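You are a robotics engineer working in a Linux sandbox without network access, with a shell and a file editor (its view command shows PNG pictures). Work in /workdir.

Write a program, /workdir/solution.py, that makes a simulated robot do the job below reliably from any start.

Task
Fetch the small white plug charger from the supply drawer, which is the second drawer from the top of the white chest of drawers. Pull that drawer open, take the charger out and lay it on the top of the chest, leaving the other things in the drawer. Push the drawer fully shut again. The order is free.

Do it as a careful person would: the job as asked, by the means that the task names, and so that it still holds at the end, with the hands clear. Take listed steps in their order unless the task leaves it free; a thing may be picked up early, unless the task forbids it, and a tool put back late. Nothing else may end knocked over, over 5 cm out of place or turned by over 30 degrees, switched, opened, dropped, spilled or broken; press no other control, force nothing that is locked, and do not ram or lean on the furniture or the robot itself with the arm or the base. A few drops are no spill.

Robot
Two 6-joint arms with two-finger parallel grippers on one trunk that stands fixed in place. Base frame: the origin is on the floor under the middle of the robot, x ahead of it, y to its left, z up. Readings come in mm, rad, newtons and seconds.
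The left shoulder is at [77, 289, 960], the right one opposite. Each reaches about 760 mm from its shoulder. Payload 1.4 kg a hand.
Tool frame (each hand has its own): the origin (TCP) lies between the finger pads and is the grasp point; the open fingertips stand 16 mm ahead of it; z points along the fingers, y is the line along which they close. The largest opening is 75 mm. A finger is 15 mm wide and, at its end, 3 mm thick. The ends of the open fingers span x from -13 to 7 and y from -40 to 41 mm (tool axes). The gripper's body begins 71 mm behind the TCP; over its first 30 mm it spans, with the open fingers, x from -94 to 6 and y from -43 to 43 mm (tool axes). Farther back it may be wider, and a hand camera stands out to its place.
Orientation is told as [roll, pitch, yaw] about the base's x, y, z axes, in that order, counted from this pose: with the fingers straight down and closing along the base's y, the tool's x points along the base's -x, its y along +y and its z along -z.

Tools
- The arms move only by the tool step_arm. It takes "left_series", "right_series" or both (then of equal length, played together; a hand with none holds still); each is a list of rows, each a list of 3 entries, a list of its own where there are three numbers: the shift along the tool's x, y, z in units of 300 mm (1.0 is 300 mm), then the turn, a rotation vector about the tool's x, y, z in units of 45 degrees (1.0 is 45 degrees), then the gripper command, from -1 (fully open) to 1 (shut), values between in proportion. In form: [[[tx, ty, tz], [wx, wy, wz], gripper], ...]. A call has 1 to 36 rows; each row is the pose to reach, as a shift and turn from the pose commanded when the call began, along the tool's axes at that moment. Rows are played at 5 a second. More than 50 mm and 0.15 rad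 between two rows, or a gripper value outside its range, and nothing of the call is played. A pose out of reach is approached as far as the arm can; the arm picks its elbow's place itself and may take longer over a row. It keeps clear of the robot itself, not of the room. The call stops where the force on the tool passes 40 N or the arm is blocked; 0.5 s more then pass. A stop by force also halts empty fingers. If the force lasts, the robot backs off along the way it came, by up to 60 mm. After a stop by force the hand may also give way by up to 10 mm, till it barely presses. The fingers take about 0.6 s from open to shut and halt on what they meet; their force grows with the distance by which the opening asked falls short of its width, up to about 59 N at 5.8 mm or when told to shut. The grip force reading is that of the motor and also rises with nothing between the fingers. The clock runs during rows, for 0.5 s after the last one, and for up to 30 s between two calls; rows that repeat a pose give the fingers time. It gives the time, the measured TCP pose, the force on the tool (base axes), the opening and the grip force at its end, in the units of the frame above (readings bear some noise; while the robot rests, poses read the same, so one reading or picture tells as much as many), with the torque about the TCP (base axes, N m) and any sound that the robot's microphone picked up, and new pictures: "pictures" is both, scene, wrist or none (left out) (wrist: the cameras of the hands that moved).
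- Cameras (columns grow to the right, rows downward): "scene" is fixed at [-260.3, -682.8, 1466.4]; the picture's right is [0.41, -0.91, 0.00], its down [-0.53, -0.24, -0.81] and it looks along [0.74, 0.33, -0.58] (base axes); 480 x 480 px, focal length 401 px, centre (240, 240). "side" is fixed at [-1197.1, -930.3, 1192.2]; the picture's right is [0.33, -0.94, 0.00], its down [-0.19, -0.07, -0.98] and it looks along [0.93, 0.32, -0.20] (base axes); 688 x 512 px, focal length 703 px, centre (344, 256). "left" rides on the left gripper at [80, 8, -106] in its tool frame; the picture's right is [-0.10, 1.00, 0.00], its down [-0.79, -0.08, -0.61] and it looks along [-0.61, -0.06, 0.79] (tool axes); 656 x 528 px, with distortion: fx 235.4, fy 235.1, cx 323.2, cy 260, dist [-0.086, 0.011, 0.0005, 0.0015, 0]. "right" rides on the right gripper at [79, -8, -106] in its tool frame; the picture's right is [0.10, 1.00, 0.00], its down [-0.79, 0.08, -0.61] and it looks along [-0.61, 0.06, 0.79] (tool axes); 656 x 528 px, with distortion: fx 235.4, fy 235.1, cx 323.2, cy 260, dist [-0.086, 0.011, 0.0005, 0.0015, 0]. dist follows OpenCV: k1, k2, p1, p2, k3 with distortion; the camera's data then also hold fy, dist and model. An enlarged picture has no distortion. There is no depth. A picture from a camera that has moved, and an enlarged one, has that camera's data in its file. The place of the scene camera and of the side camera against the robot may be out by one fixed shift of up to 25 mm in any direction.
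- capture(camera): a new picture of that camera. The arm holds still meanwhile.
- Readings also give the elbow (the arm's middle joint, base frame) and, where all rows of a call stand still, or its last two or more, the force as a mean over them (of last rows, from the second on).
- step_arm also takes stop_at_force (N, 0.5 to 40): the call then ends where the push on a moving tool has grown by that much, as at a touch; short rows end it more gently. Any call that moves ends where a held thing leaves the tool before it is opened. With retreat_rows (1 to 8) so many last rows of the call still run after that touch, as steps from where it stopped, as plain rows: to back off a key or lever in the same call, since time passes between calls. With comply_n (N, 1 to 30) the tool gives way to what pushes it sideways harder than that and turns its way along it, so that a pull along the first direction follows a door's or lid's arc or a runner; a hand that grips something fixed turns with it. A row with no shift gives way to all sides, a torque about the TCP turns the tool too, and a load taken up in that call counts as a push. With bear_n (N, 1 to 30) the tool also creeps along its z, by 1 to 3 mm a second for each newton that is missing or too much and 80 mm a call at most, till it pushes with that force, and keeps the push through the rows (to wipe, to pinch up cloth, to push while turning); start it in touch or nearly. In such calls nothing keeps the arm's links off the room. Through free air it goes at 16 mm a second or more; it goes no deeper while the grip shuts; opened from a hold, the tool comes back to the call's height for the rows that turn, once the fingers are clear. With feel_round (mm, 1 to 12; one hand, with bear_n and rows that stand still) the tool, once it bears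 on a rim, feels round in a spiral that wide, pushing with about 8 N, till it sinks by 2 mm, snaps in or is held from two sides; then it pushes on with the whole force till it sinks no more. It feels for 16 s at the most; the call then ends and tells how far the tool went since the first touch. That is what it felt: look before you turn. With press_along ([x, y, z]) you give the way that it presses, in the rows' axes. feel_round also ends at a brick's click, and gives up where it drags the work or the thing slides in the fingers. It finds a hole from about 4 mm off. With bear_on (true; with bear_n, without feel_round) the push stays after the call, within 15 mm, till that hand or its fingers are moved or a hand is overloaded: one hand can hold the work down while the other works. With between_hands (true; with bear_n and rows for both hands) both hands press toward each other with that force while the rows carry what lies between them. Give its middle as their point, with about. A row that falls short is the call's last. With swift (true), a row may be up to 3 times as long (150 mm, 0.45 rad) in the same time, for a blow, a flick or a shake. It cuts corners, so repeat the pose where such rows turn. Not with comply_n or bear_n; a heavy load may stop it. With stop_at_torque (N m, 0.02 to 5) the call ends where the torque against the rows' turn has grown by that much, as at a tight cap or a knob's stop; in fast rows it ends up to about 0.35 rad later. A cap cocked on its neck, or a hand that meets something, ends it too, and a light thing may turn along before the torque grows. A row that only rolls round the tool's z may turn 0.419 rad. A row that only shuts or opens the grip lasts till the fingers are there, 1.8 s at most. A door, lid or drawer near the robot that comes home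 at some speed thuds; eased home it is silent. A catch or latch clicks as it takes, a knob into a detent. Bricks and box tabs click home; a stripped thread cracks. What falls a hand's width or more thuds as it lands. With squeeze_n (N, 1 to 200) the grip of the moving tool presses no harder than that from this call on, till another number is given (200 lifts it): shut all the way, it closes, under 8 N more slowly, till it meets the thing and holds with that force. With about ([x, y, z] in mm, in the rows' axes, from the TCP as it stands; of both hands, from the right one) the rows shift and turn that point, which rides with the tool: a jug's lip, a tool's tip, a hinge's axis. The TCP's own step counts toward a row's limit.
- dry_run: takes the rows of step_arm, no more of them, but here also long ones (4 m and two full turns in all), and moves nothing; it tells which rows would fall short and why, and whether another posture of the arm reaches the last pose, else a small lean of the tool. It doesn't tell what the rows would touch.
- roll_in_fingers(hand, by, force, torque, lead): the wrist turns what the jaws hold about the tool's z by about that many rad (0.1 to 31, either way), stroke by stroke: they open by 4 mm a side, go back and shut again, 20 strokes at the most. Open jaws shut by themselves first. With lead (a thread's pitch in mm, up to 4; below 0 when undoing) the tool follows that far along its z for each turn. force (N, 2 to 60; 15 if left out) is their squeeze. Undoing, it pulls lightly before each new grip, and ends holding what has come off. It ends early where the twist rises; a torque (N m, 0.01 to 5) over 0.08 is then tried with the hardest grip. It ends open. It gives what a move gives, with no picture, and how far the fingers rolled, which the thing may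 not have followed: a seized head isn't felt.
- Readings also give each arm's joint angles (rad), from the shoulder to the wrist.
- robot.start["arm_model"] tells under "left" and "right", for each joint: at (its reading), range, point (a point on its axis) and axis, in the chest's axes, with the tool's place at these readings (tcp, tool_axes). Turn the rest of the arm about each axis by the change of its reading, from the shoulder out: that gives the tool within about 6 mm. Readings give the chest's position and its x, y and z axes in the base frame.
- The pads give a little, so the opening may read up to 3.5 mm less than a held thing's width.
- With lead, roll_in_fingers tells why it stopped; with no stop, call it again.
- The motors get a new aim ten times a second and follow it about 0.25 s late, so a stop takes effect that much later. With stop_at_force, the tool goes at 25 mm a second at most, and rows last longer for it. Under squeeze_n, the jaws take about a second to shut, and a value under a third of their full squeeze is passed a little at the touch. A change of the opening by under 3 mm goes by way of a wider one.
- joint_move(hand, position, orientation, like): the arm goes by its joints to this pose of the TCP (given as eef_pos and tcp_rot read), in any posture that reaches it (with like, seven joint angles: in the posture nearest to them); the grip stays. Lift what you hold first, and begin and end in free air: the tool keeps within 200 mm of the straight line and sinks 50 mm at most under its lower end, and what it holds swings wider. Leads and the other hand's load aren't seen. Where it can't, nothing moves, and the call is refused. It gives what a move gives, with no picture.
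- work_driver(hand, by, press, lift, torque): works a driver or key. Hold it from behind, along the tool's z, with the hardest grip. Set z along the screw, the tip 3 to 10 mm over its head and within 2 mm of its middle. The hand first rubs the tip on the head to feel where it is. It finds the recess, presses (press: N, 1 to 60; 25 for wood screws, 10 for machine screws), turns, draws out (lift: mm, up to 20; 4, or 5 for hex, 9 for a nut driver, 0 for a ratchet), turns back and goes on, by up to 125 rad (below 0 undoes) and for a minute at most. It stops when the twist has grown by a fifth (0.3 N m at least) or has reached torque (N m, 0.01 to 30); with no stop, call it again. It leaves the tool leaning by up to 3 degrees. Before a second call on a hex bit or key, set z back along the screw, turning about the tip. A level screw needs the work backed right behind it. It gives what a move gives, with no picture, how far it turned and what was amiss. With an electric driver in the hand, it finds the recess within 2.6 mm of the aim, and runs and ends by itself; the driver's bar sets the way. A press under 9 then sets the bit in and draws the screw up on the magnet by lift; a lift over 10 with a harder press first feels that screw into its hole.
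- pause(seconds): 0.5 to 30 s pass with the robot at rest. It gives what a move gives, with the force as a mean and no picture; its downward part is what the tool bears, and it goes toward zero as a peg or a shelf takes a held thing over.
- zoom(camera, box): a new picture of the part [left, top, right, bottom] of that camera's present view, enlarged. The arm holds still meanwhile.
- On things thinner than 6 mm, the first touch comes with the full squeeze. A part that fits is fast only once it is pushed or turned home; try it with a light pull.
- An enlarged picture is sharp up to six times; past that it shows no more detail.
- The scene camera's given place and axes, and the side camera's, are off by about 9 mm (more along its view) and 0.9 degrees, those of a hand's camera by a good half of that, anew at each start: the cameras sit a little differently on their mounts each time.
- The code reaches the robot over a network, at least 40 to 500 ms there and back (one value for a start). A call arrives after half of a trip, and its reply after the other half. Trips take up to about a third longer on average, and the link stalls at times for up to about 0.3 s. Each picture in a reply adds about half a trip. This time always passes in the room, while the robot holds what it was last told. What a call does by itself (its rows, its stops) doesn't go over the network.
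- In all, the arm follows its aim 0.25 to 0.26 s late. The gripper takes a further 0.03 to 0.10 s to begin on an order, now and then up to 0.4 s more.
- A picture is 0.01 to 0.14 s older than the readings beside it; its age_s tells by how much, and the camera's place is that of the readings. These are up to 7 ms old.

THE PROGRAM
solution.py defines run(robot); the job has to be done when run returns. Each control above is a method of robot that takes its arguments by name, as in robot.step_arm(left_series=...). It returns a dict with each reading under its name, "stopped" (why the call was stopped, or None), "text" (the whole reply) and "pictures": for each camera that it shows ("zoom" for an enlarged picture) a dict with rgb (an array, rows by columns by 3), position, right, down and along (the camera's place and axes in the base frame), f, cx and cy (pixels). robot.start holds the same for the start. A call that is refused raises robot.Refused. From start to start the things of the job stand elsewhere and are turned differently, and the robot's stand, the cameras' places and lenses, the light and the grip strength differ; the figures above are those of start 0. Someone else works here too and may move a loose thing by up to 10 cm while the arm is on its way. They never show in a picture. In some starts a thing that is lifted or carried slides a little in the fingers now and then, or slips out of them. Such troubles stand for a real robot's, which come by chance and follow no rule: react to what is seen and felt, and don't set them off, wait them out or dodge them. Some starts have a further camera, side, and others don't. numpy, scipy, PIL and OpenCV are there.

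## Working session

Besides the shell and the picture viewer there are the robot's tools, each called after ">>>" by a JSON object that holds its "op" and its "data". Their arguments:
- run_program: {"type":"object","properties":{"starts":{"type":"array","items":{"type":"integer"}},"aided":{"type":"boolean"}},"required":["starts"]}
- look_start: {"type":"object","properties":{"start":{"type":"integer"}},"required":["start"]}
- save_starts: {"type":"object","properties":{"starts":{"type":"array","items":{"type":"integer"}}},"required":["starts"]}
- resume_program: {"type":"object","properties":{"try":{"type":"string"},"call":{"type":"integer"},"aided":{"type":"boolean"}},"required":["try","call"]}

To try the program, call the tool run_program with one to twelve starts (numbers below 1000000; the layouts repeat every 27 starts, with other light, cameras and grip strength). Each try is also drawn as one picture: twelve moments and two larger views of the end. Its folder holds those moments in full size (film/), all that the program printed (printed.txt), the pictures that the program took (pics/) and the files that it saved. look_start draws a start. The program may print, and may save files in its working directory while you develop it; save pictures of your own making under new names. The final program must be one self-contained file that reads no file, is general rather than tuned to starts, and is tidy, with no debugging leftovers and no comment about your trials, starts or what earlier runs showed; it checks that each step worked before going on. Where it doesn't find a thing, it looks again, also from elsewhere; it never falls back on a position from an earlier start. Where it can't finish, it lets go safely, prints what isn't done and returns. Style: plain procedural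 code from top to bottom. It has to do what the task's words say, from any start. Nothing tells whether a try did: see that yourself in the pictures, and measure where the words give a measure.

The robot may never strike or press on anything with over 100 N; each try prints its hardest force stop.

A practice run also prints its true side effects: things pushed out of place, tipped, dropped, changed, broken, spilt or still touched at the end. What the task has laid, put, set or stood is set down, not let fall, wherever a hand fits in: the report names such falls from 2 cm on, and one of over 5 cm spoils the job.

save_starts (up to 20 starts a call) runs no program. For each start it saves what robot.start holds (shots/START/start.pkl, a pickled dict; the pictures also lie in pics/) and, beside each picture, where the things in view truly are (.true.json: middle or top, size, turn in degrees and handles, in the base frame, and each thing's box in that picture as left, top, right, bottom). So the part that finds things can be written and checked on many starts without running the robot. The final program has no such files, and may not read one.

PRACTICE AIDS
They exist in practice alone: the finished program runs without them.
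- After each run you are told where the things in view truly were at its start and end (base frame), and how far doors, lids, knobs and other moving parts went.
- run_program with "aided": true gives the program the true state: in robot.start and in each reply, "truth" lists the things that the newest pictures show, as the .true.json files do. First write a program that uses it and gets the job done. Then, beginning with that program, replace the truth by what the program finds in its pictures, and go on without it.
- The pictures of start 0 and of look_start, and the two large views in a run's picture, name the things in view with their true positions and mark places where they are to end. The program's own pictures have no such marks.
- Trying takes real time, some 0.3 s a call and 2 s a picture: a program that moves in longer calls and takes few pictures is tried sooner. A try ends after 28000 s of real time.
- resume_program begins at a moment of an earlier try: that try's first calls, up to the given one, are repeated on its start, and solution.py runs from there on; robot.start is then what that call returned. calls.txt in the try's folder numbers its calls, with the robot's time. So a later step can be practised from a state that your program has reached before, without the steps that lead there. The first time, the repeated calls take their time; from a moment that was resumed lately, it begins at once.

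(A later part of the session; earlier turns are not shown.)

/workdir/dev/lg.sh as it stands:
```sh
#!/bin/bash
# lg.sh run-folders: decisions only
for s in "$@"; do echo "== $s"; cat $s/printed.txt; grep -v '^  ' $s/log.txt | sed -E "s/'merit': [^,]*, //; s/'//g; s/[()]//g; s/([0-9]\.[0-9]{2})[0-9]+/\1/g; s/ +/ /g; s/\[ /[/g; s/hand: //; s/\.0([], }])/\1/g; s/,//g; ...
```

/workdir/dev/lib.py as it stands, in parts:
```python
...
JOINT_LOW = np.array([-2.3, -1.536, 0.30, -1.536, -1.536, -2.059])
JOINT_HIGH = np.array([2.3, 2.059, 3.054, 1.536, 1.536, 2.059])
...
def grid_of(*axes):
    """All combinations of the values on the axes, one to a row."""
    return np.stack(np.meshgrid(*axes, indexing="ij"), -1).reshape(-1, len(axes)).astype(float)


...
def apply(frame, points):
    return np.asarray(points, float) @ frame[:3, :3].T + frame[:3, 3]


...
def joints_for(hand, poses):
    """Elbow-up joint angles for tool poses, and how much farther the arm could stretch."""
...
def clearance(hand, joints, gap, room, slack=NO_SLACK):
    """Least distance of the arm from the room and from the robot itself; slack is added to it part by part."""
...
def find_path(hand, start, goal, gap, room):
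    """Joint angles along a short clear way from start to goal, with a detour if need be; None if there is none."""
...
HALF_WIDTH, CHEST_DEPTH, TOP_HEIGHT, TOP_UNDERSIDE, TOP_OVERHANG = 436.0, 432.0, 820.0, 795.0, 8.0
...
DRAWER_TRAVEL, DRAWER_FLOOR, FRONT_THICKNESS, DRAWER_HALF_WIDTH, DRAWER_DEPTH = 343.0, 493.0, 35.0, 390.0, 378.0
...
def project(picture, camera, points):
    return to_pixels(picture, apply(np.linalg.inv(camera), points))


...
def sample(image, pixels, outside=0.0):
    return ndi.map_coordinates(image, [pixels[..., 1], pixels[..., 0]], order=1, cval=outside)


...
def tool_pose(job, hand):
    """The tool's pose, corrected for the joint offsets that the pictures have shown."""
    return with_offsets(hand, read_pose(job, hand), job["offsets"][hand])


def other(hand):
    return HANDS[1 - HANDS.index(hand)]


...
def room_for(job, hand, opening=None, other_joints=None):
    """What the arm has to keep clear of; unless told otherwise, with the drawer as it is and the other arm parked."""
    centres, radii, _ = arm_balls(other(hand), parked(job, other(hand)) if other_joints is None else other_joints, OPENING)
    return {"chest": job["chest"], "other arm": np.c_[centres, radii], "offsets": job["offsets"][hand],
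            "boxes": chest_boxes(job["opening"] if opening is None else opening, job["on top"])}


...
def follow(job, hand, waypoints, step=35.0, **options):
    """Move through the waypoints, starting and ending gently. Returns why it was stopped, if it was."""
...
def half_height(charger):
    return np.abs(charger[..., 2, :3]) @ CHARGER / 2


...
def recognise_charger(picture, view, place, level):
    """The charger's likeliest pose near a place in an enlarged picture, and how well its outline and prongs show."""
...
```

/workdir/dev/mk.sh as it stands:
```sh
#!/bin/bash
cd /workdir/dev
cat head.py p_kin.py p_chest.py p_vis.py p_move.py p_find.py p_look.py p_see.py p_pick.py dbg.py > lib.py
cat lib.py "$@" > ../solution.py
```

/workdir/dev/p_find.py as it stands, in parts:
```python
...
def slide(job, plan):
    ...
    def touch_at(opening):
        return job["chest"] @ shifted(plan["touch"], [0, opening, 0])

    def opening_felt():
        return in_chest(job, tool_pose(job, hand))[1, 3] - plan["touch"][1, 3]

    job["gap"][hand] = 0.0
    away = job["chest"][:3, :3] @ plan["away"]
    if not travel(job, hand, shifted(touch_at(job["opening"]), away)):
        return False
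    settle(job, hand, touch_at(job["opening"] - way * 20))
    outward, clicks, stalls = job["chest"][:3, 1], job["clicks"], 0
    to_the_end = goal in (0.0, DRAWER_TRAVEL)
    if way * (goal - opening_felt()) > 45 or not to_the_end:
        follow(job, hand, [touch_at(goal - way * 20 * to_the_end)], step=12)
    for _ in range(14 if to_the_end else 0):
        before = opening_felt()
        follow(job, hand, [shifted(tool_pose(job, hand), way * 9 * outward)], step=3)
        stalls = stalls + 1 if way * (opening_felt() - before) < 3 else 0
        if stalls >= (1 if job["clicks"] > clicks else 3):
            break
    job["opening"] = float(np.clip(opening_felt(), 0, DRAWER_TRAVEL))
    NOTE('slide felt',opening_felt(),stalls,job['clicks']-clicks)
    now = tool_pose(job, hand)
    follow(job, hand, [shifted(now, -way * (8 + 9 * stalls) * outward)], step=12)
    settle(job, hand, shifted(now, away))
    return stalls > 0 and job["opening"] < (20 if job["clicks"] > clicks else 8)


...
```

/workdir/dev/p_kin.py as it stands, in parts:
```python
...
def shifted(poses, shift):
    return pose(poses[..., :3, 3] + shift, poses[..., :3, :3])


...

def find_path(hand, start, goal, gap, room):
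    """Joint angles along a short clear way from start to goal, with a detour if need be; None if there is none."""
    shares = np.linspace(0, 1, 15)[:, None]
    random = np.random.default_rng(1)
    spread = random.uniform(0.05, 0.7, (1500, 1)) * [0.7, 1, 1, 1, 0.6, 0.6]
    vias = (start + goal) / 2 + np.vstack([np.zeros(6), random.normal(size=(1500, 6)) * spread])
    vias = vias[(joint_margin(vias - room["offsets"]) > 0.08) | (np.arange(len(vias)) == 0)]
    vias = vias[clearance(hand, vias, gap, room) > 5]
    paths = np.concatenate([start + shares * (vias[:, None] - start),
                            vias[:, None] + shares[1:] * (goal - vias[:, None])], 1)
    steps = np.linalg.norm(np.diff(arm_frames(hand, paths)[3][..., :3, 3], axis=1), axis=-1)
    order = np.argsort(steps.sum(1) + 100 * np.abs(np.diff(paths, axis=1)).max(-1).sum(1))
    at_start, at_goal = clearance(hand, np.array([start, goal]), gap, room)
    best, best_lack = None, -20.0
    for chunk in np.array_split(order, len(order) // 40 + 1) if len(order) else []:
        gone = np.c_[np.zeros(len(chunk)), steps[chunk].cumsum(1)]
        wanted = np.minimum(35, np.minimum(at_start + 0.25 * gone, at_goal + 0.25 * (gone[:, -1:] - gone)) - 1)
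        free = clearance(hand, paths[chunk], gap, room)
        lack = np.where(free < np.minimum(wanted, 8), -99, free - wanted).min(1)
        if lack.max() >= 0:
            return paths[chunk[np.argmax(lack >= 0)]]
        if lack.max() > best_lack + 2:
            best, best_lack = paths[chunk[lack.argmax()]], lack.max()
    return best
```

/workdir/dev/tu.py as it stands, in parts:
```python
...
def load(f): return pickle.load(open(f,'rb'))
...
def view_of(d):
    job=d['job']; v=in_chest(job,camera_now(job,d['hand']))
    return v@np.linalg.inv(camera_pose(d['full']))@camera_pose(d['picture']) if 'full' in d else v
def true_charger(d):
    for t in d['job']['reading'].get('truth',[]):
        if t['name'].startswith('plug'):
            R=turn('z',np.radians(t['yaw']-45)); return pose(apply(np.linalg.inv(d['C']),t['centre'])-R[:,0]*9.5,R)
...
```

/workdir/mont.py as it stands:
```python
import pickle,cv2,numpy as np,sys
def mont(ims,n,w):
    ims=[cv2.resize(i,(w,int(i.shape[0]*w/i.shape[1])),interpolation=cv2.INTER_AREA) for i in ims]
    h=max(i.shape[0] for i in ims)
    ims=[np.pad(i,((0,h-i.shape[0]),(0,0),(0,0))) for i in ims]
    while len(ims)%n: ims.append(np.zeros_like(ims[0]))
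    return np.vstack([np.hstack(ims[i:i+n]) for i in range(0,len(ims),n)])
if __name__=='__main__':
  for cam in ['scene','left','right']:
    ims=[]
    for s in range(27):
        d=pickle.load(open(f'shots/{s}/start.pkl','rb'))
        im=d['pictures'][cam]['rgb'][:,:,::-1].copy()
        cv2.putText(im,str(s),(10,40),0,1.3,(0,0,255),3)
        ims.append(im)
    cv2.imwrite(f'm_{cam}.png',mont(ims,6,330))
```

```bash
cd /workdir/dev; cat p_vis.py; cat t_np.py t_trk.py
```

```text
# ---------------------------------------------------------------- pictures

FINGER_TIPS = np.array([[6.0, -39.0, 15.0], [6.0, 39.0, 15.0]])


def to_pixels(picture, points):
    """Pixels of points given in the camera's own frame."""
    depth = np.maximum(points[..., 2], 1e-3)
    x, y = np.clip(points[..., 0] / depth, -3, 3), np.clip(points[..., 1] / depth, -3, 3)
    if "dist" in picture:
        k1, k2, p1, p2, k3 = picture["dist"]
        r2 = x * x + y * y
        gain = 1 + r2 * (k1 + r2 * (k2 + r2 * k3))
        x, y = x * gain + 2 * p1 * x * y + p2 * (r2 + 2 * x * x), y * gain + p1 * (r2 + 2 * y * y) + 2 * p2 * x * y
    return np.stack([x * picture["f"] + picture["cx"], y * picture.get("fy", picture["f"]) + picture["cy"]], -1)


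def to_rays(picture, pixels):
    """Unit rays through pixels, in the camera's own frame."""
    pixels = np.asarray(pixels, float).reshape(-1, 2)
    focal = np.array([picture["f"], picture.get("fy", picture["f"])])
    rays = np.c_[(pixels - [picture["cx"], picture["cy"]]) / focal, np.ones(len(pixels))]
    for _ in range(12):
        rays[:, :2] += (pixels - to_pixels(picture, rays)) / focal
    return unit(rays)


def project(picture, camera, points):
    return to_pixels(picture, apply(np.linalg.inv(camera), points))


def camera_pose(picture):
    axes = Rot.from_matrix(np.array([picture["right"], picture["down"], picture["along"]]).T).as_matrix()
    return pose(picture["position"], axes)


def sample(image, pixels, outside=0.0):
    return ndi.map_coordinates(image, [pixels[..., 1], pixels[..., 0]], order=1, cval=outside)


def brightness(picture):
    return np.log(picture["rgb"].astype(np.float32).mean(2) + 8)


def pale_area(light, keep_off):
    """1 where the picture is pale and at least keep_off pixels from the dark robot, else 0."""
    dark = ndi.binary_opening(light < np.percentile(light, 70) - 0.62, iterations=3)
    return (ndi.distance_transform_edt(~dark) > keep_off).astype(np.float32)


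def camera_mount(picture, tool):
    """The hand camera's pose in the tool frame, shifted to agree with where the open fingertips show."""
    mount = np.linalg.inv(tool) @ camera_pose(picture)
    light = ndi.gaussian_filter(brightness(picture), 0.7)
    tips = []
    for u, v in project(picture, mount, FINGER_TIPS).round().astype(int):
        patch = cv2.resize(light[v - 32:v + 48, u - 30:u + 30], None, fx=4, fy=4, interpolation=cv2.INTER_CUBIC)
        dark, pale = np.exp(np.percentile(patch[-80:], 15)), np.exp(np.percentile(patch[:160], 40))
        labels = ndi.label(ndi.binary_opening(np.exp(patch) < 0.6 * dark + 0.4 * pale, iterations=3))[0]
        if pale < 1.5 * dark or not labels[-1].any():
            return None
        rows, columns = np.nonzero(labels == np.bincount(labels[-1][labels[-1] > 0]).argmax())
        end = rows < rows.min() + 8
        tips.append([u - 30 + (columns[end].mean() - 1.5) / 4, v - 32 + (rows.min() - 2) / 4])
    fit = least_squares(lambda shift: (project(picture, shifted(mount, shift), FINGER_TIPS) - tips).ravel(), np.zeros(3))
    if np.abs(fit.fun).max() > 2.5 or np.linalg.norm(fit.x) > 25:
        return None
    return shifted(mount, fit.x)


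def dark_lines(picture):
    """Thin dark straight lines on a pale ground, each as the rays through its points."""
    light = brightness(picture)
    xx, yy, xy = (ndi.gaussian_filter(light, 1.2, order=order) for order in ((0, 2), (2, 0), (1, 1)))
    strength = (xx + yy) / 2 + np.hypot((xx - yy) / 2, xy)
    v, u = np.nonzero(strength > 0.008)
    angle = np.arctan2(2 * xy, xx - yy)[v, u] / 2
    points, across = np.c_[u, v].astype(float), np.c_[np.cos(angle), np.sin(angle)]
    before, peak, after = (sample(strength, points + k * across) for k in (-1, 0, 1))
    smooth = ndi.gaussian_filter(light, 0.8)
    ground = np.minimum(sample(smooth, points - 4.5 * across), sample(smooth, points + 4.5 * across))
    keep = (peak >= before) & (peak > after) & (ground > smooth[v, u] + 0.03) & (ground > np.percentile(light, 70) - 0.7)
    points += across * (0.5 * (before - after) / np.minimum(before - 2 * peak + after, -1e-9))[:, None]
    marked = np.zeros(light.shape, bool)
    marked[v[keep], u[keep]] = True
    labels = ndi.label(ndi.binary_dilation(marked, np.ones((3, 3))), np.ones((3, 3)))[0][v[keep], u[keep]]
    rays, lines, random = to_rays(picture, points[keep]), [], np.random.default_rng(0)
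    for label in np.flatnonzero(np.bincount(labels) >= 25):
        chain = rays[labels == label]
        pairs = random.choice(len(chain), (40, 2))
        pairs = pairs[pairs[:, 0] != pairs[:, 1]]
        straight = np.abs(chain @ unit(np.cross(chain[pairs[:, 0]], chain[pairs[:, 1]])).T) < 1.0 / picture["f"]
        chain = chain[straight[:, straight.sum(0).argmax()]]
        if len(chain) >= 25:
            lines.append(chain)
    return sorted(lines, key=len, reverse=True)


def seam_guesses(picture, camera, lines):
    """Poses of the camera against the drawer fronts that put dark lines on the seams; x is left open."""
    heights = np.array(SEAM_HEIGHTS + (TOP_UNDERSIDE,))
    lines = [line @ camera[:3, :3].T for line in lines]
    planes = [np.linalg.svd(line, full_matrices=False)[2][2] for line in lines]
    middles, guesses, tried = unit(np.array([line.mean(0) for line in lines]).reshape(-1, 3)), [], []
    for i in range(min(len(lines), 7)):
        for j in range(i):
            along = np.cross(planes[i], planes[j])
            if np.linalg.norm(along) < 0.08 or abs(unit(along)[2]) > 0.17:
                continue
            along = unit(along) * -np.sign(np.cross(UP, along) @ middles[i])
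            if any(along @ other > 0.9998 for other in tried):
                continue
            tried.append(along)
            out = unit(np.cross(UP, along))
            axes = np.array([along, out, np.cross(along, out)])
            level = [k for k, line in enumerate(lines) if middles[k] @ out < 0
                     and np.std(line @ unit(np.cross(along, middles[k]))) < 1.5 / picture["f"]]
            if len(level) < 2:
                continue
            seen = np.arctan2(middles[level] @ axes[2], -middles[level] @ out)
            distance, tilt = np.meshgrid(np.geomspace(70, 1300, 260), np.radians(np.arange(-10, 10.1, 0.25)))
            score, expected = 0.0, np.arctan2(heights - camera[2, 3], distance[..., None]) - tilt[..., None]
            for seam, weight in enumerate((1.0, 1.0, 0.8, 0.5)):
                match = np.exp(-((expected[..., seam, None] - seen) / 0.014) ** 2)
                score = score + weight * np.sqrt(match @ np.array([len(lines[k]) for k in level]))
            score = score * np.exp(-(tilt / 0.3) ** 2)
            peaks = np.flatnonzero((score == ndi.maximum_filter(score, 25)) & (score > 10))
            guesses += [(score.flat[k], pose([0, distance.flat[k], camera[2, 3]],
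                                             turn("x", -tilt.flat[k]) @ axes @ camera[:3, :3])) for k in peaks]
    return [guess for _, guess in sorted(guesses, key=lambda item: -item[0])[:5]]


def seam_misses(view, rays, heights):
    """Angles by which rays pass the seams at the given heights; the one under the top stands out a little."""
    out = np.where(heights == TOP_UNDERSIDE, TOP_OVERHANG, 0.0)
    planes = unit(np.c_[np.zeros(len(rays)), view[2, 3] - heights, out - view[1, 3]])
    return (rays @ view[:3, :3].T * planes).sum(1)


def seam_points(picture, view, lines, tolerance):
    """The rays of the lines that lie on seams, and their seams' heights."""
    found = [(line[::3], np.full(len(line[::3]), height)) for line in lines for height in SEAM_HEIGHTS + (TOP_UNDERSIDE,)
             if np.abs(seam_misses(view, line, np.full(len(line), height))).max() < tolerance / picture["f"]
             and (line @ view[1, :3]).max() < 0]
    return np.vstack([np.zeros((0, 3))] + [f[0] for f in found]), np.concatenate([[]] + [f[1] for f in found])


def seam_misfit(view, rays, heights):
    return seam_misses(view, rays, heights) * np.where(heights == TOP_UNDERSIDE, 15, 70)


def settle_view(camera, view, rays, heights):
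    """The camera's pose in the chest frame that best fits the seams and the arm's reading."""
    def moved(x):
        return pose(view[:3, 3] + [0, x[0], x[1]], Rot.from_rotvec(x[2:] / 300).as_matrix() @ view[:3, :3])

    def misfit(x):
        trial = moved(x)
        return np.r_[seam_misfit(trial, rays, heights), (trial[2, 3] - camera[2, 3]) / 6,
                     (trial[2, :3] - camera[2, :3]) / 0.06]

    return moved(least_squares(misfit, np.zeros(5), loss="soft_l1").x)


def roughness(light):
    return np.minimum(ndi.gaussian_gradient_magnitude(light, 1.0) / 0.03, 1)


def slide_to_knobs(picture, view, rays, texture, pale):
    """The view slid along the fronts until the knobs' places show texture, and how clearly they do."""
    x = np.arange(-1500.0, 1500.0, 3.0)
    disc = np.array([(a, 0, b) for a in range(-12, 13, 6) for b in range(-12, 13, 6) if a * a + b * b < 200], float)
    evidence = 0.0
    for height in KNOB_HEIGHTS:
        places = np.c_[view[0, 3] + x, np.full(len(x), KNOB_OUT - 3), np.full(len(x), height)]
        pixels = project(picture, view, places[:, None] + disc)
        rough = sample(texture, pixels).mean(1)
        beside = np.maximum(np.roll(rough, 15), np.roll(rough, -15))
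        evidence = evidence + (rough - 0.6 * beside - 0.15) * sample(pale, pixels).min(1)
    step = int(round(KNOB_OFFSET / 3))
    score = np.roll(evidence, step) + np.roll(evidence, -step)
    directions = rays @ view[:3, :3].T
    on_front = -directions[:, 0] * view[1, 3] / directions[:, 1]
    score -= 8 * (np.abs(on_front - x[:, None]) > HALF_WIDTH + 25).mean(1)
    return shifted(view, [-view[0, 3] - x[score.argmax()], 0, 0]), score.max()


def view_of_fronts(picture, camera):
    """What a picture shows of the shut drawer fronts: the camera's pose in the chest frame, seams and knobs."""
    lines, light = dark_lines(picture), brightness(picture)
    texture, pale = roughness(light), pale_area(light, 3)
    best = None
    for view in seam_guesses(picture, camera, lines):
        for tolerance in (7.0, 3.0):
            rays, heights = seam_points(picture, view, lines, tolerance)
            if len(set(heights)) >= 2:
                view = settle_view(camera, view, rays, heights)
        if len(set(heights)) < 2 or abs(view[2, 3] - camera[2, 3]) > 45:
            continue
        view, knob_score = slide_to_knobs(picture, view, rays, texture, pale)
        score = knob_score * np.sqrt(len(rays))
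        if knob_score > 0.5 and (best is None or score > best["score"]):
            best = {"view": view, "rays": rays, "heights": heights, "score": score}
    if best is not None:
        knobs = np.array([[x, KNOB_OUT, z] for x in (-KNOB_OFFSET, KNOB_OFFSET) for z in KNOB_HEIGHTS])
        best["knobs"] = knobs[sample(pale, project(picture, best["view"], knobs)) > 0.5]
        best["knob rays"] = unit(apply(np.linalg.inv(best["view"]), best["knobs"]))
    return best


def find_knob(picture, view, expected):
    """The middle of a knob near where it is expected (chest frame), from its round rim and its glints; or None."""
    light = brightness(picture)
    texture, pale, light = roughness(light), pale_area(light, 2), ndi.gaussian_filter(light, 0.7)
    steps = np.arange(-62.0, 62.1, 1.0)
    grid = expected + np.stack(np.meshgrid(steps, [0.0], steps, indexing="ij"), -1)[:, 0]
    pixels = project(picture, view, grid)
    free, flat = sample(pale, pixels), sample(light, pixels)
    rough = sample(texture, pixels) * free
    along_x, along_z = np.gradient(flat)
    x, z = np.meshgrid(np.arange(-28, 29), np.arange(-28, 29), indexing="ij")
    radius, angle = np.hypot(x, z), np.arctan2(z, x)

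    def mean_over(image, region):
        return cv2.filter2D(image, -1, region / region.sum())

    rim = 0.0
    for direction in np.arange(0, np.pi, np.pi / 12):
        slope = np.minimum(np.abs(along_x * np.cos(direction) + along_z * np.sin(direction)) / 0.035, 1) * free
        rim = rim + mean_over(slope, (np.abs(radius - KNOB_RADIUS) < 1.3) & (np.abs(np.sin(angle - direction)) < 0.14)) / 12
    score = rim + 0.5 * mean_over(rough, radius < KNOB_RADIUS + 1) - 0.5 * mean_over(rough, (radius > 22) & (radius < 28))
    score = np.where(np.linalg.norm(grid - expected, axis=-1) < 38, score, 0)
    DEBUG.update(knob_score=score.max())
    return grid[np.unravel_index(score.argmax(), score.shape)] if score.max() > 0.3 else None
DEBUG={}
from tu import *
np.set_printoptions(precision=2)
d=load(sys.argv[1]); job=d['job']; h=d['hand']
room=room_for(job,h,other_joints=joints_for(other(h),tool_pose(job,other(h)))[0])
s,g=joints_for(h,np.array([tool_pose(job,h),d['target']]))[0]; print(s,g,joint_margin(s-room['offsets']),clearance(h,np.array([s,g]),job['gap'][h],room))
print('tool',in_chest(job,tool_pose(job,h))[:3,3],tool_pose(job,h)[:3,3],'open',job['opening'])
for u in np.linspace(0,1,11):
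    q=s+u*(g-s); c,r,p=arm_balls(h,q,job['gap'][h]); ic=apply(np.linalg.inv(job['chest']),c)
    B=np.array([box_distance(ic,b)-r for b in room['boxes']]); i,j=np.unravel_index(B.argmin(),B.shape)
    print(round(u,1),'all %.0f'%clearance(h,q,job['gap'][h],room),'beam %.0f part %d'%((box_distance(c,BEAM)-r).min(),p[(box_distance(c,BEAM)-r).argmin()]),'box %d %.0f part %d'%(i,B.min(),p[j]))
from tu import *
from multiprocessing import Pool
def one(f):
    d=load(f); d['C']=d['job']['C']; T=true_charger(d); v=view_of(d)
    if T is None: return None
    level=TOP_HEIGHT if d['place'][2]>700 else DRAWER_FLOOR
    off=np.linalg.norm((d['place']-T[:3,3])[:2])
    g=pose(d['place'],turn('z',0.03)@T[:3,:3])
    c=track_charger(d['picture'],v,g,level); t=time.process_time()
    r,score=recognise_charger(d['picture'],v,d['place'],level); t=time.process_time()-t
    el=np.degrees(np.arcsin(unit(v[:3,3]-T[:3,3])[2]))
    e=lambda c: (np.nan,np.nan) if c is None else (np.linalg.norm(c[:3,3]-T[:3,3]),np.degrees(apart(c,T)[1]))
    return f[8:-9],off,el,np.linalg.norm(v[:3,3]-T[:3,3]),DEBUG['share'],*e(c),score,*e(r),t
if __name__=='__main__':
    fs=sorted(sum([glob.glob(f'../runs/{r}/*zoom.pkl') for r in sys.argv[1:]],[]))
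    R=[r for r in Pool(2).map(one,fs) if r]
    A=np.array([r[1:] for r in R]); true=A[:,0]<18
    print('n',true.sum(),(~true).sum(),'time',A[:,-1].mean())
    np.set_printoptions(precision=2)
    for name,m in (('far',true&(A[:,2]>270)),('near',true&(A[:,2]<=270))): print(name,'share low',np.sort(A[m,3])[:8],'score low',np.sort(A[m,6])[:8],'err',np.nanpercentile(A[m,4],[50,90,100]),np.nanpercentile(A[m,5],[50,90]))
    m=A[:,0]>25; print('false share',np.sort(A[m,3])[-6:],'score',np.sort(A[m,6])[-6:])
    for r,a in zip(R,A):
        if a[0]<18 and (a[3]<0.8 or a[4]>8 or a[6]<1.05 or a[7]>8 or 6<a[8]<170) or a[0]>25 and (a[3]>0.6 or a[6]>0.9): print(r[0],'off %d el %d d %d | trk %.2f %.1f %.0f | rec %.2f %.1f %.0f'%tuple(a[:9]))
```

```bash
cd /workdir/dev; tail -22 ../runs/016_start14/log.txt | cut -c1-230; echo; tail -24 ../runs/016_start16/log.txt | cut -c1-230; python3 t_np.py ../runs/016_start14/12_nopath.pkl; cat tu.py
```

```text
down at 1.45 True
(([153.9, -47.5, 835. ]), -4.0, 6)
  r t157.6 n4 [151.4 -55.2 844. ] err [-0.4  0.8  0.2] 0.1 F [-0.4, 0.3, 0.5] gap 56.9  
  r t159.6 n7 [139.3 -52.1 899.8] err [ -0.8   2.  -12.7] 1.0 F [-2.1, 1.4, -2.8] gap 56.9  
  r t160.5 n1 [139.1 -54.8 913.8] err [1.1 0.1 1.3] 0.3 F [-2.3, 0.1, -3.2] gap 56.9  
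NO PATH left
  r t168.6 n19 [  83.9  -47.5 1022.1] err [-1.6 -2.  10.1] 1.7 F [-1.6, -0.2, 0.0] gap 74.8  
charger [150.5 -58.5 835. ] 1.23 (([150.3, -57.8, 830.8]), -5, 12) (([153.9, -47.5, 832. ]), -4.0, 0)
plan {'merit': (20.17378406609733), 'hand': 'left', 'away': ([ 0, 35,  0]), 'to': (0.0), 'room': (24.366777944088824)} [315.   17.7 600. ]
  r t174.9 n13 [-152.7   41.4 1025.2] err [ 1.5  2.1 -0.2] 1.0 F [1.7, 1.0, 2.3] gap 74.8  
  l t179.2 n7 [310.8 397.8 598.5] err [-4.4 -1.5 -1.5] 0.6 F [0.2, 1.7, -0.8] gap 0.0  
  l t180.6 n4 [312.9 382.2 600.2] err [-2.5 -0.4  0.2] 0.4 F [-1.1, 1.3, -2.7] gap 0.0  
  l t184.5 n16 [314.5 219.1 594. ] err [-10.5  10.9  -6.1] 3.1 F [-4.0, 2.6, 2.4] gap 0.0  
  l t188.1 n15 [315.2  48.6 593.5] err [-7.7  7.7 -6.5] 2.6 F [-8.8, 5.8, 3.5] gap 0.0  
  l t189.7 n5 [315.3  39.7 593.7] err [0.1 0.2 0.2] 0.7 F [-11.7, 7.4, 6.0] gap 0.0  
  l t191.4 n5 [316.   28.9 596.9] err [ 1.8 -0.8  3.2] 0.6 F [-7.3, 4.3, 2.3] gap 0.0  
  l t193.0 n5 [317.1  17.6 605.9] err [ 2.4 -0.8  9. ] 0.7 F [-12.7, 8.6, 8.6] gap 0.0  ['heard: click']
  l t194.5 n5 [313.   22.3 598.3] err [-12.7   6.6  -7.6] 3.2 F [-3.6, 1.4, -0.1] gap 0.0 row 5 (left hand): the force on the tool passed its limit at 43 N (the readings are from after the stop); the commanded pose is now the meas
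slide felt 4.62 1 1
  l t195.9 n4 [313.4  37.1 594.6] err [ 1.8 -1.3 -3.7] 1.2 F [5.8, -3.0, -5.4] gap 0.0  ['stops so far: 1, the hardest at 43 N']
  l t197.4 n4 [312.7  59.  596.4] err [-1.4  1.  -1.9] 0.7 F [4.9, -1.8, -4.0] gap 0.0  ['stops so far: 1, the hardest at 43 N']
  l t203.5 n24 [ 353.7  576.9 1023.3] err [ 0.9  4.4 -2.1] 1.8 F [-0.3, -2.8, -4.4] gap 0.0  ['stops so far: 1, the hardest at 43 N']

  l t183.1 n1 [282.1  75.2 590. ] err [ 6.2 -5.6  0.4] 2.1 F [8.2, -2.7, -8.7] gap 0.0  
  l t184.7 n5 [280.2  96.8 600.6] err [  8.7 -10.7  11. ] 2.9 F [5.6, -3.3, -4.6] gap 0.0  
  l t186.2 n4 [281.3 105.5 593.9] err [ 3.3 -3.8  4.3] 1.3 F [5.7, -3.4, -7.0] gap 0.0  
  l t187.0 n1 [280.7 112.8 588.3] err [-2.3  0.9 -1.4] 0.4 F [0.7, 0.8, -2.7] gap 0.0  
plan {'merit': (27.13960183660255), 'hand': 'right', 'away': ([ 0, 35,  0]), 'to': (0.0), 'room': (34.63972634884488)} [-15.   17.5 555. ]
  l t197.3 n25 [ 289.3  632.9 1026. ] err [0.4 1.2 0.5] 0.3 F [3.2, -1.8, -2.3] gap 0.0  
  r t203.6 n18 [ 108.5  221.4 1036. ] err [-1.9  0.3  3.6] 0.9 F [1.8, 1.4, 3.2] gap 0.1  
  r t207.6 n17 [-15.4 113.  553.2] err [-2.2  1.5 -1.8] 1.1 F [-0.1, -2.3, 4.6] gap 0.1  
  r t209.0 n4 [-15.5  98.2 551.4] err [-2.3  1.6 -3.6] 0.3 F [-1.7, 1.2, 0.1] gap 0.1  
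  r t209.9 n1 [-20.9  95.  551.1] err [-3.8 -4.5 -3.9] 0.7 F [-0.2, 1.2, -2.1] gap 0.1  
  r t210.8 n1 [-16.   95.3 554.5] err [-0.6 -0.8 -0.5] 0.5 F [0.8, 0.0, -5.2] gap 0.1  
  r t212.4 n7 [-13.   71.3 557.5] err [-22.7  25.1   2.5] 0.7 F [-0.7, 1.6, 0.2] gap 5.4 row 5 (right hand): the force on the tool passed its limit at 40 N (the readings are from after the stop); the commanded pose is now the meas
  r t214.2 n6 [-12.8  69.  557.6] err [-4.7  4.9  0. ] 2.0 F [-4.0, 3.5, 3.0] gap 0.0  ['stops so far: 1, the hardest at 40 N']
  r t216.0 n6 [-12.8  59.9 557.1] err [ 0.1 -0.1 -0.4] 0.5 F [-3.7, 2.8, 3.6] gap 0.0  ['stops so far: 1, the hardest at 40 N']
  r t217.8 n6 [-13.   50.6 557. ] err [ 0.1 -0.3 -0.1] 0.2 F [-2.9, 3.1, 2.3] gap 0.0  ['stops so far: 1, the hardest at 40 N']
  r t219.7 n6 [-13.2  42.2 556.6] err [-0.5  0.3 -0.5] 0.1 F [-4.4, 3.6, 3.7] gap 0.0  ['stops so far: 1, the hardest at 40 N']
  r t221.6 n6 [-13.   31.4 556.7] err [ 1.4 -1.1  0.1] 0.7 F [-2.2, 1.7, 1.6] gap 0.0  ['stops so far: 1, the hardest at 40 N']
  r t223.4 n6 [-10.8  18.2 560.4] err [ 4.6 -1.4  3.7] 1.1 F [-2.3, 2.0, 3.4] gap 0.0  ['heard: click', 'stops so far: 1, the hardest at 40 N']
  r t225.2 n6 [-11.4  17.5 559.8] err [-6.4  5.4 -0.6] 1.4 F [-6.9, 5.0, 6.4] gap 0.0  ['stops so far: 1, the hardest at 40 N']
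slide felt -0.05 1 1
  r t226.7 n4 [-17.7  25.3 553.5] err [  2.1 -10.9  -6.2] 1.4 F [0.1, -1.3, -3.4] gap 0.0  ['stops so far: 1, the hardest at 40 N']
  r t228.1 n4 [-11.4  53.1 559.4] err [-0.4  0.4 -0.4] 0.3 F [1.4, -3.0, -3.6] gap 0.0  ['stops so far: 1, the hardest at 40 N']
  r t234.4 n20 [ 122.   266.3 1065.3] err [-1.2  3.3 -3. ] 1.0 F [-0.5, -0.7, -3.9] gap 0.0  ['stops so far: 1, the hardest at 40 N']
  r t239.0 n20 [-288.2   59.6 1030.4] err [ 3.7 -0.5  5. ] 1.2 F [0.6, 0.7, 0.9] gap 0.0  ['stops so far: 1, the hardest at 40 N']
[ 0.28  1.66  2.36 -1.05  0.96  0.71] [ 0.6  -0.4   1.95  1.3  -0.   -0.  ] 0.403611823340011 [28.23 42.21]
tool [221.29 442.09 538.84] [220.4  221.54 538.84] open 343.0
0.0 all 28 beam 30 part 1 box 8 28 part 1
0.1 all 14 beam 45 part 2 box 8 14 part 1
0.2 all 8 beam 78 part 2 box 8 8 part 2
0.3 all -33 beam 98 part 0 box 8 -33 part 2
0.4 all -64 beam 76 part 3 box 8 -64 part 2
0.5 all -83 beam 63 part 3 box 8 -83 part 2
0.6 all -88 beam 58 part 3 box 8 -88 part 2
0.7 all -77 beam 76 part 3 box 8 -77 part 2
0.8 all -50 beam 124 part 3 box 8 -50 part 2
0.9 all -7 beam 126 part 5 box 8 -7 part 2
1.0 all 42 beam 135 part 0 box 8 49 part 2
from lib import *
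import pickle,json,glob,time,sys
np.set_printoptions(precision=1,suppress=True,linewidth=190)
def load(f): return pickle.load(open(f,'rb'))
def tool_of(d,h): return pose(d[h+'_eef_pos'],Rot.from_euler('xyz',d[h+'_tcp_rot']).as_matrix()@FINGERS_DOWN)
def true_chest(s):
    for f in glob.glob(f'/workdir/shots/{s%27}/pics/*.true.json'):
        for t in json.load(open(f))['things']:
            if t['name'].startswith('second white'):
                R=turn('z',np.pi/4); m=np.mean(t['handles'],0); m[2]=0
                return pose(m-R@[0,KNOB_OUT,0],R)
def rv(R): return np.degrees(Rot.from_matrix(R).as_rotvec())
def view_of(d):
    job=d['job']; v=in_chest(job,camera_now(job,d['hand']))
    return v@np.linalg.inv(camera_pose(d['full']))@camera_pose(d['picture']) if 'full' in d else v
def true_charger(d):
    for t in d['job']['reading'].get('truth',[]):
        if t['name'].startswith('plug'):
            R=turn('z',np.radians(t['yaw']-45)); return pose(apply(np.linalg.inv(d['C']),t['centre'])-R[:,0]*9.5,R)
def draw(d,view,ch,col=(0,0,255),im=None):
    im=d['picture']['rgb'][:,:,::-1].copy() if im is None else im
    p,n=outline(view[:3,3],ch[None])
    for u,v in project(d['picture'],view,p[0]): cv2.circle(im,(int(u*16),int(v*16)),16,col,-1,cv2.LINE_AA,4)
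    for s in(-1,1):
        a,b=project(d['picture'],view,apply(ch,[[CHARGER[0]/2,s*PRONG_OFFSET,0],[CHARGER[0]/2+19,s*PRONG_OFFSET,0]]))
        cv2.line(im,tuple((a*16).astype(int)),tuple((b*16).astype(int)),col,1,cv2.LINE_AA,4)
    return im
sys.path.insert(0,'/workdir')
from mont import mont
```

```bash
cd /workdir/dev; cat > t_np2.py <<'E'
from tu import *
np.set_printoptions(precision=2)
for f in sorted(glob.glob('../runs/*/*nopath.pkl')):
    d=load(f); job=d['job']; h=d['hand']
    try: room=room_for(job,h,other_joints=joints_for(other(h),tool_pose(job,other(h)))[0])
    except Exception as e: print(f,e); continue
    s,g=joints_for(h,np.array([tool_pose(job,h),d['target']]))[0]
    t=time.process_time(); p=find_path(h,s,g,job['gap'][h],room); t=time.process_time()-t
    print(f,h,s,g,clearance(h,np.array([s,g]),job['gap'][h],room),None if p is None else (len(p),p[len(p)//2],clearance(h,p,job['gap'][h],room)[3:-3].min()),round(t,1))
    if len(sys.argv)>1:
        r=np.random.default_rng(0); V=r.uniform(JOINT_LOW,JOINT_HIGH,(20000,6)); V=V[clearance(h,V,75,room)>10]
        u=np.linspace(0,1,15)[:,None]; ok=[]
        for e in (s,g):
            m=np.ones(len(V),bool)
            for k in (7,3,11,1,5,9,13,2,4,6,8,10,12):
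                i=np.flatnonzero(m); m[i]=clearance(h,e+u[k]*(V[i]-e),75,room)>10
            ok.append(m)
        print(len(V),ok[0].sum(),ok[1].sum(),(ok[0]&ok[1]).sum()); print(V[ok[0]&ok[1]][:8])
E
python3 t_np2.py x
```

```text
../runs/016_start14/12_nopath.pkl left [ 0.28  1.66  2.36 -1.05  0.96  0.71] [ 0.6  -0.4   1.95  1.3  -0.   -0.  ] [28.23 42.21] None 0.8
8893 243 4538 74
[[-0.14 -0.36  2.32  1.06 -0.55 -1.42]
 [-0.14 -0.24  2.26  0.97 -1.12 -1.89]
 [-0.44 -0.55  2.21  1.31 -1.32  0.35]
 [-0.25 -0.99  3.03 -0.34 -0.    1.54]
 [-0.05 -0.85  2.55  1.19  0.37 -1.14]
 [-0.28  0.39  1.88  1.13 -0.47  0.24]
 [-0.13 -0.69  2.58  0.99 -0.05  1.97]
 [-0.69 -0.18  2.33  0.79 -1.27 -1.18]]
../runs/016_start14/15_nopath.pkl left [ 0.28  1.66  2.36 -1.05  0.96  0.71] [ 0.6  -0.4   1.95  1.3  -0.   -0.  ] [28.31 42.21] None 0.8
8637 244 4490 75
[[-0.14 -0.36  2.32  1.06 -0.55 -1.42]
 [-0.14 -0.24  2.26  0.97 -1.12 -1.89]
 [-0.44 -0.55  2.21  1.31 -1.32  0.35]
 [-0.25 -0.99  3.03 -0.34 -0.    1.54]
 [-0.05 -0.85  2.55  1.19  0.37 -1.14]
 [-0.28  0.39  1.88  1.13 -0.47  0.24]
 [-0.13 -0.69  2.58  0.99 -0.05  1.97]
 [-0.69 -0.18  2.33  0.79 -1.27 -1.18]]
../runs/016_start14/20_nopath.pkl left [ 0.28  1.66  2.37 -1.05  0.96  0.71] [ 0.6  -0.4   1.95  1.3  -0.   -0.  ] [28.24 42.21] None 0.7
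8646 244 4438 75
[[-0.14 -0.36  2.32  1.06 -0.55 -1.42]
 [-0.14 -0.24  2.26  0.97 -1.12 -1.89]
 [-0.44 -0.55  2.21  1.31 -1.32  0.35]
 [-0.25 -0.99  3.03 -0.34 -0.    1.54]
 [-0.05 -0.85  2.55  1.19  0.37 -1.14]
 [-0.28  0.39  1.88  1.13 -0.47  0.24]
 [-0.13 -0.69  2.58  0.99 -0.05  1.97]
 [-0.69 -0.18  2.33  0.79 -1.27 -1.18]]
../runs/016_start14/23_nopath.pkl left [ 0.28  1.66  2.37 -1.05  0.96  0.71] [ 0.6  -0.4   1.95  1.3  -0.   -0.  ] [28.23 42.21] None 0.8
8631 244 4486 75
[[-0.14 -0.36  2.32  1.06 -0.55 -1.42]
 [-0.14 -0.24  2.26  0.97 -1.12 -1.89]
 [-0.44 -0.55  2.21  1.31 -1.32  0.35]
 [-0.25 -0.99  3.03 -0.34 -0.    1.54]
 [-0.05 -0.85  2.55  1.19  0.37 -1.14]
 [-0.28  0.39  1.88  1.13 -0.47  0.24]
 [-0.13 -0.69  2.58  0.99 -0.05  1.97]
 [-0.69 -0.18  2.33  0.79 -1.27 -1.18]]
../runs/016_start14/29_nopath.pkl left [ 0.28  1.66  2.37 -1.05  0.96  0.71] [ 0.6  -0.4   1.95  1.3  -0.   -0.  ] [27.97 42.21] None 0.7
8689 248 4476 78
[[-0.14 -0.36  2.32  1.06 -0.55 -1.42]
 [-0.14 -0.24  2.26  0.97 -1.12 -1.89]
 [-0.44 -0.55  2.21  1.31 -1.32  0.35]
 [-0.25 -0.99  3.03 -0.34 -0.    1.54]
 [-0.05 -0.85  2.55  1.19  0.37 -1.14]
 [-0.28  0.39  1.88  1.13 -0.47  0.24]
 [-0.13 -0.69  2.58  0.99 -0.05  1.97]
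 [-0.69 -0.18  2.33  0.79 -1.27 -1.18]]
../runs/016_start14/31_nopath.pkl left [ 0.28  1.66  2.37 -1.05  0.96  0.71] [ 0.6  -0.4   1.95  1.3  -0.   -0.  ] [28.05 42.21] None 0.8
8759 247 4524 78
[[-0.14 -0.36  2.32  1.06 -0.55 -1.42]
 [-0.14 -0.24  2.26  0.97 -1.12 -1.89]
 [-0.44 -0.55  2.21  1.31 -1.32  0.35]
 [-0.25 -0.99  3.03 -0.34 -0.    1.54]
 [-0.05 -0.85  2.55  1.19  0.37 -1.14]
 [-0.28  0.39  1.88  1.13 -0.47  0.24]
 [-0.13 -0.69  2.58  0.99 -0.05  1.97]
 [-0.69 -0.18  2.33  0.79 -1.27 -1.18]]
```

```bash
cd /workdir/dev; python3 - <<'E'
s=open('p_kin.py').read()
old=s[s.index('def find_path'):s.index('    vias = vias[(joint_margin')]
new='''def find_path(hand, start, goal, gap, room, detours=1500):
    """Joint angles along a short clear way from start to goal, with a detour if need be; None if there is none."""
    shares = np.linspace(0, 1, 15)[:, None]
    random = np.random.default_rng(1)
    spread = random.uniform(0.05, 0.8, (detours, 1)) * [0.9, 1, 1, 1, 0.6, 0.6]
    vias = start + random.uniform(0.1, 0.9, (detours, 1)) * (goal - start) + random.normal(size=(detours, 6)) * spread
    vias[0] = (start + goal) / 2
'''
s=s.replace(old,new)
s=s.replace('''            best, best_lack = paths[chunk[lack.argmax()]], lack.max()
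    return best
''','''            best, best_lack = paths[chunk[lack.argmax()]], lack.max()
    return find_path(hand, start, goal, gap, room, 9000) if best is None and detours < 9000 else best
''')
open('p_kin.py','w').write(s)
s=open('p_find.py').read()
old=s[s.index('    if way * (goal - opening_felt()) > 45'):s.index('    job["opening"] = float(np.clip(opening_felt()')]
new='''    if way * (goal - job["opening"]) > 35:
        follow(job, hand, [touch_at(job["opening"] + way * 12)], step=3)
    if way * (goal - opening_felt()) > 45 or not to_the_end:
        follow(job, hand, [touch_at(goal - way * 20 * to_the_end)], step=12)
    for _ in range(14 if to_the_end else 0):
        before, clicked = opening_felt(), job["clicks"] > clicks
        follow(job, hand, [shifted(tool_pose(job, hand), way * (6 if clicked else 9) * outward)], step=3,
               **({"stop_at_force": 12} if clicked else {}))
        stalls = stalls + 1 if way * (opening_felt() - before) < 3 else 0
        if stalls >= (1 if job["clicks"] > clicks else 3):
            break
'''
s=s.replace(old,new)
open('p_find.py','w').write(s)
E
./mk.sh p_main.py; python3 t_np2.py | head -3; ls ../runs/016_start16/ ../runs | head -120 | tr '\n' ' '; X='^knob\|^opening' ./lg.sh ../runs/016_start16 | tail -32
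```

```text
../runs/016_start14/12_nopath.pkl left [ 0.28  1.66  2.36 -1.05  0.96  0.71] [ 0.6  -0.4   1.95  1.3  -0.   -0.  ] [28.23 42.21] (29, array([-0.25,  0.17,  2.24,  0.92, -0.63,  0.4 ]), np.float64(23.62653508629876)) 11.0
../runs/016_start14/15_nopath.pkl left [ 0.28  1.66  2.36 -1.05  0.96  0.71] [ 0.6  -0.4   1.95  1.3  -0.   -0.  ] [28.31 42.21] (29, array([-0.25,  0.18,  2.24,  0.91, -0.63,  0.4 ]), np.float64(23.54734399051904)) 10.6
../runs/016_start14/20_nopath.pkl left [ 0.28  1.66  2.37 -1.05  0.96  0.71] [ 0.6  -0.4   1.95  1.3  -0.   -0.  ] [28.24 42.21] (29, array([-0.25,  0.17,  2.24,  0.91, -0.63,  0.4 ]), np.float64(23.583029746653324)) 10.7
../runs: 003_start13 004_start0 005_start0 006_start9 007_start0 007_start12 007_start15 007_start16 008_start0 008_start13 008_start2 009_start1 009_start10 009_start3 009_start4 009_start5 009_start6 009_start7 009_start8 010_start0 010_start6 011_start0 012_start13 012_start6 013_start6 014_start13 014_start2 014_start4 014_start6 015_start13 015_start2 015_start6 015_start9 016_start11 016_start12 016_start14 016_start15 016_start16 016_start6  ../runs/016_start16/: 01_front.pkl 02_front.pkl 03_front.pkl 04_front.pkl 05_front.pkl 06_front.pkl 07_look.pkl 08_front.pkl 09_knob.pkl 10_atknob.pkl 11_pulled.pkl 12_knob.pkl 13_atknob.pkl 14_pulled.pkl 15_look.pkl 16_zoom.pkl 17_look.pkl 18_zoom.pkl 19_look.pkl 20_zoom.pkl 21_gripped.pkl 22_down.pkl 23_look.pkl 24_zoom.pkl 25_zoom.pkl 26_zoom.pkl 27_zoom.pkl 28_zoom.pkl 29_zoom.pkl 30_look.pkl 31_zoom.pkl 32_zoom.pkl 33_zoom.pkl 34_zoom.pkl 35_zoom.pkl 36_zoom.pkl 37_look.pkl 38_zoom.pkl calls.txt film film.png log.txt pics printed.txt solution.py == ../runs/016_start16
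top right [-25 -25 -25 -25 -25 -25 -25 -25 -25 -150 -150 -105 -101 -105 -149 -150 -150 -150 -150 -150 -129 -25 -25 -25]
plan {right side: 1 around: -0.69 leans: 0.59 0.69 to: 214.37 room: 18.04}
plan {left side: 1 around: 0.34 leans: 0.59 0.59 to: 343 room: 30.58}
charger [-45. 71.5 508. ] 1.3 [-42.7 71.6 504.2] 88 12 [-41.5 70.4 505. ] 87 0
pick plan {right grip: [1 3.14 0.42 -0.1 4 5] easy: 1 room: 31.79 beside: 5.36} False
again 0.97 [-40.2 71.6 505.5] 87 [-41.5 70.4 505. ] 87 0
again 1 [-40.1 71.7 505.5] 87 [-41.5 70.4 505. ] 87 0
gripped 35.7 [-40.1 70.4 505. ] 87 0
lay [150. -55. 34.4 30. 34.7] 24 24.53
down at 1.68 True
[155.4 -63.7 834. ] 125 9
charger [-241. -69. 835.] 0.94 [-234.4 -63.2 855.9] -89 12 [153.8 -61.  832. ] 124 0
charger [-176.5 -69. 835. ] 0.92 [-165.2 -66.2 856.3] 2 12 [153.8 -61.  832. ] 124 0
charger [-209.5 -69. 835. ] 0.93 [-199.1 -70.3 852.4] -177 12 [153.8 -61.  832. ] 124 0
charger [-176.5 -100.5 835. ] 0.96 [-173.6 -104.8 847.2] -178 12 [153.8 -61.  832. ] 124 0
charger [-208. -102. 835.] 1.07 [-207.3 -108.  844.8] -1 12 [153.8 -61.  832. ] 124 0
charger [-241. -102. 835.] 0.89 None [153.8 -61.  832. ] 124 0
charger [-173.5 -100.5 835. ] 1.06 [-172.  -105.2 846.1] 2 12 [153.8 -61.  832. ] 124 0
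charger [-206.5 -100.5 835. ] 1.07 [-206.1 -108.6 843.6] 0 12 [153.8 -61.  832. ] 124 0
charger [-206.5 -69. 835. ] 0.89 None [153.8 -61.  832. ] 124 0
charger [-239.5 -69. 835. ] 0.94 [-215.9 -57.6 861.5] -89 12 [153.8 -61.  832. ] 124 0
charger [-239.5 -102. 835. ] 0.97 [-234.8 -94.1 853.3] 90 12 [153.8 -61.  832. ] 124 0
charger [-173.5 -133.5 835. ] 0.88 None [153.8 -61.  832. ] 124 0
charger [150.5 -66. 835. ] 1.25 [149.9 -66.3 830.8] 124 12 [153.8 -61.  832. ] 124 0
plan {left to: 42.87 room: 29.51} [285. 17.7 600. ]
slide felt 57.87 0 0
plan {right to: 0 room: 34.63} [-15. 17.5 555. ]
slide felt -0.05 1 1
```

```bash
cd /workdir/dev; cat > t_dz.py <<'E'
from tu import *
from multiprocessing import Pool
def one(f):
    d=load(f); d['C']=d['job']['C']; T=true_charger(d); v=view_of(d)
    if T is None: return None
    level=TOP_HEIGHT if d['place'][2]>700 else DRAWER_FLOOR
    off=np.linalg.norm((d['place']-T[:3,3])[:2])
    r,score=recognise_charger(d['picture'],v,d['place'],level)
    rgb=d['picture']['rgb'].astype(float)+8
    px=project(d['picture'],v,apply(r,grid_of([-12,0,12],[-9,0,9],[0])))
    col=np.stack([sample(np.log(rgb[...,k]),px) for k in range(3)],-1)
    return f[8:-9],off,np.linalg.norm(v[:3,3]-T[:3,3]),score,r[2,3]-half_height(r)-level,level,np.ptp(col.mean(0)),col.std(0).max()
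if __name__=='__main__':
    fs=sorted(sum([glob.glob(f'../runs/{r}/*zoom.pkl') for r in sys.argv[1:]],[]))
    R=[r for r in Pool(2).map(one,fs) if r]; pickle.dump(R,open('dz.pkl','wb'))
    A=np.array([r[1:] for r in R]); np.set_printoptions(precision=2)
    m=(A[:,0]<18)&(A[:,2]>1.0); print('true dz',np.sort(A[m,3]).round()); print('col',np.percentile(A[m,5],[50,90,100]),np.percentile(A[m,6],[50,90,100]))
    for r,a in zip(R,A):
        if a[0]>25 and a[2]>0.85: print(r[0],a)
E
python3 t_dz.py '014*' '015*' '016*'
```

```text
true dz [-4. -3. -3. -1. -1. -1. -1. -1. -1. -1. -1. -1. -1. -1. -1. -1. -1. -1. -0. -0. -0. -0. -0. -0. -0. -0. -0. -0. -0. -0. -0. -0. -0. -0. -0. -0. -0. -0. -0.  0.  0.  0.  0.  0.  0.  0.  0.
  0.  0.  0.  0.  0.  0.  0.  0.  0.  0.  0.  0.  0.  0.  0.  0.  1.  1.  1.  1.  1.  1.  1.  1.  1.  1.  1.  1.  1.  1.  1.  1.  2.  2.  2.  2.  2.  2.  2.  2.  2.  2.  2.  2.  2.  3.  3.
  3.  3.  3.  3.  3.  4.  4.  4.  4.  4.  4.  4.  4.  5.  5.  5.  5.  5.]
col [0.06 0.11 0.14] [0.03 0.11 0.21]
015_start2/24 [356.   316.69   0.91  19.19 820.     0.67   0.42]
016_start16/24 [394.89 305.64   0.94  23.93 820.     0.61   0.42]
016_start16/25 [330.4  305.64   0.92  24.26 820.     0.64   0.41]
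016_start16/26 [363.39 305.64   0.93  20.39 820.     0.64   0.43]
016_start16/27 [332.66 305.63   0.96  15.17 820.     0.58   0.4 ]
016_start16/28 [364.13 305.63   1.07  12.77 820.     0.58   0.43]
016_start16/29 [396.93 305.7    0.89  21.47 820.     0.62   0.44]
016_start16/31 [329.69 308.92   1.06  14.13 820.     0.59   0.41]
016_start16/32 [362.47 308.92   1.07  11.62 820.     0.58   0.42]
016_start16/33 [360.39 308.94   0.89  21.16 820.     0.67   0.44]
016_start16/34 [393.39 308.94   0.94  29.48 820.     0.65   0.42]
016_start16/35 [395.44 308.94   0.97  21.25 820.     0.63   0.44]
016_start16/36 [335.25 308.94   0.88  15.53 820.     0.56   0.44]
```

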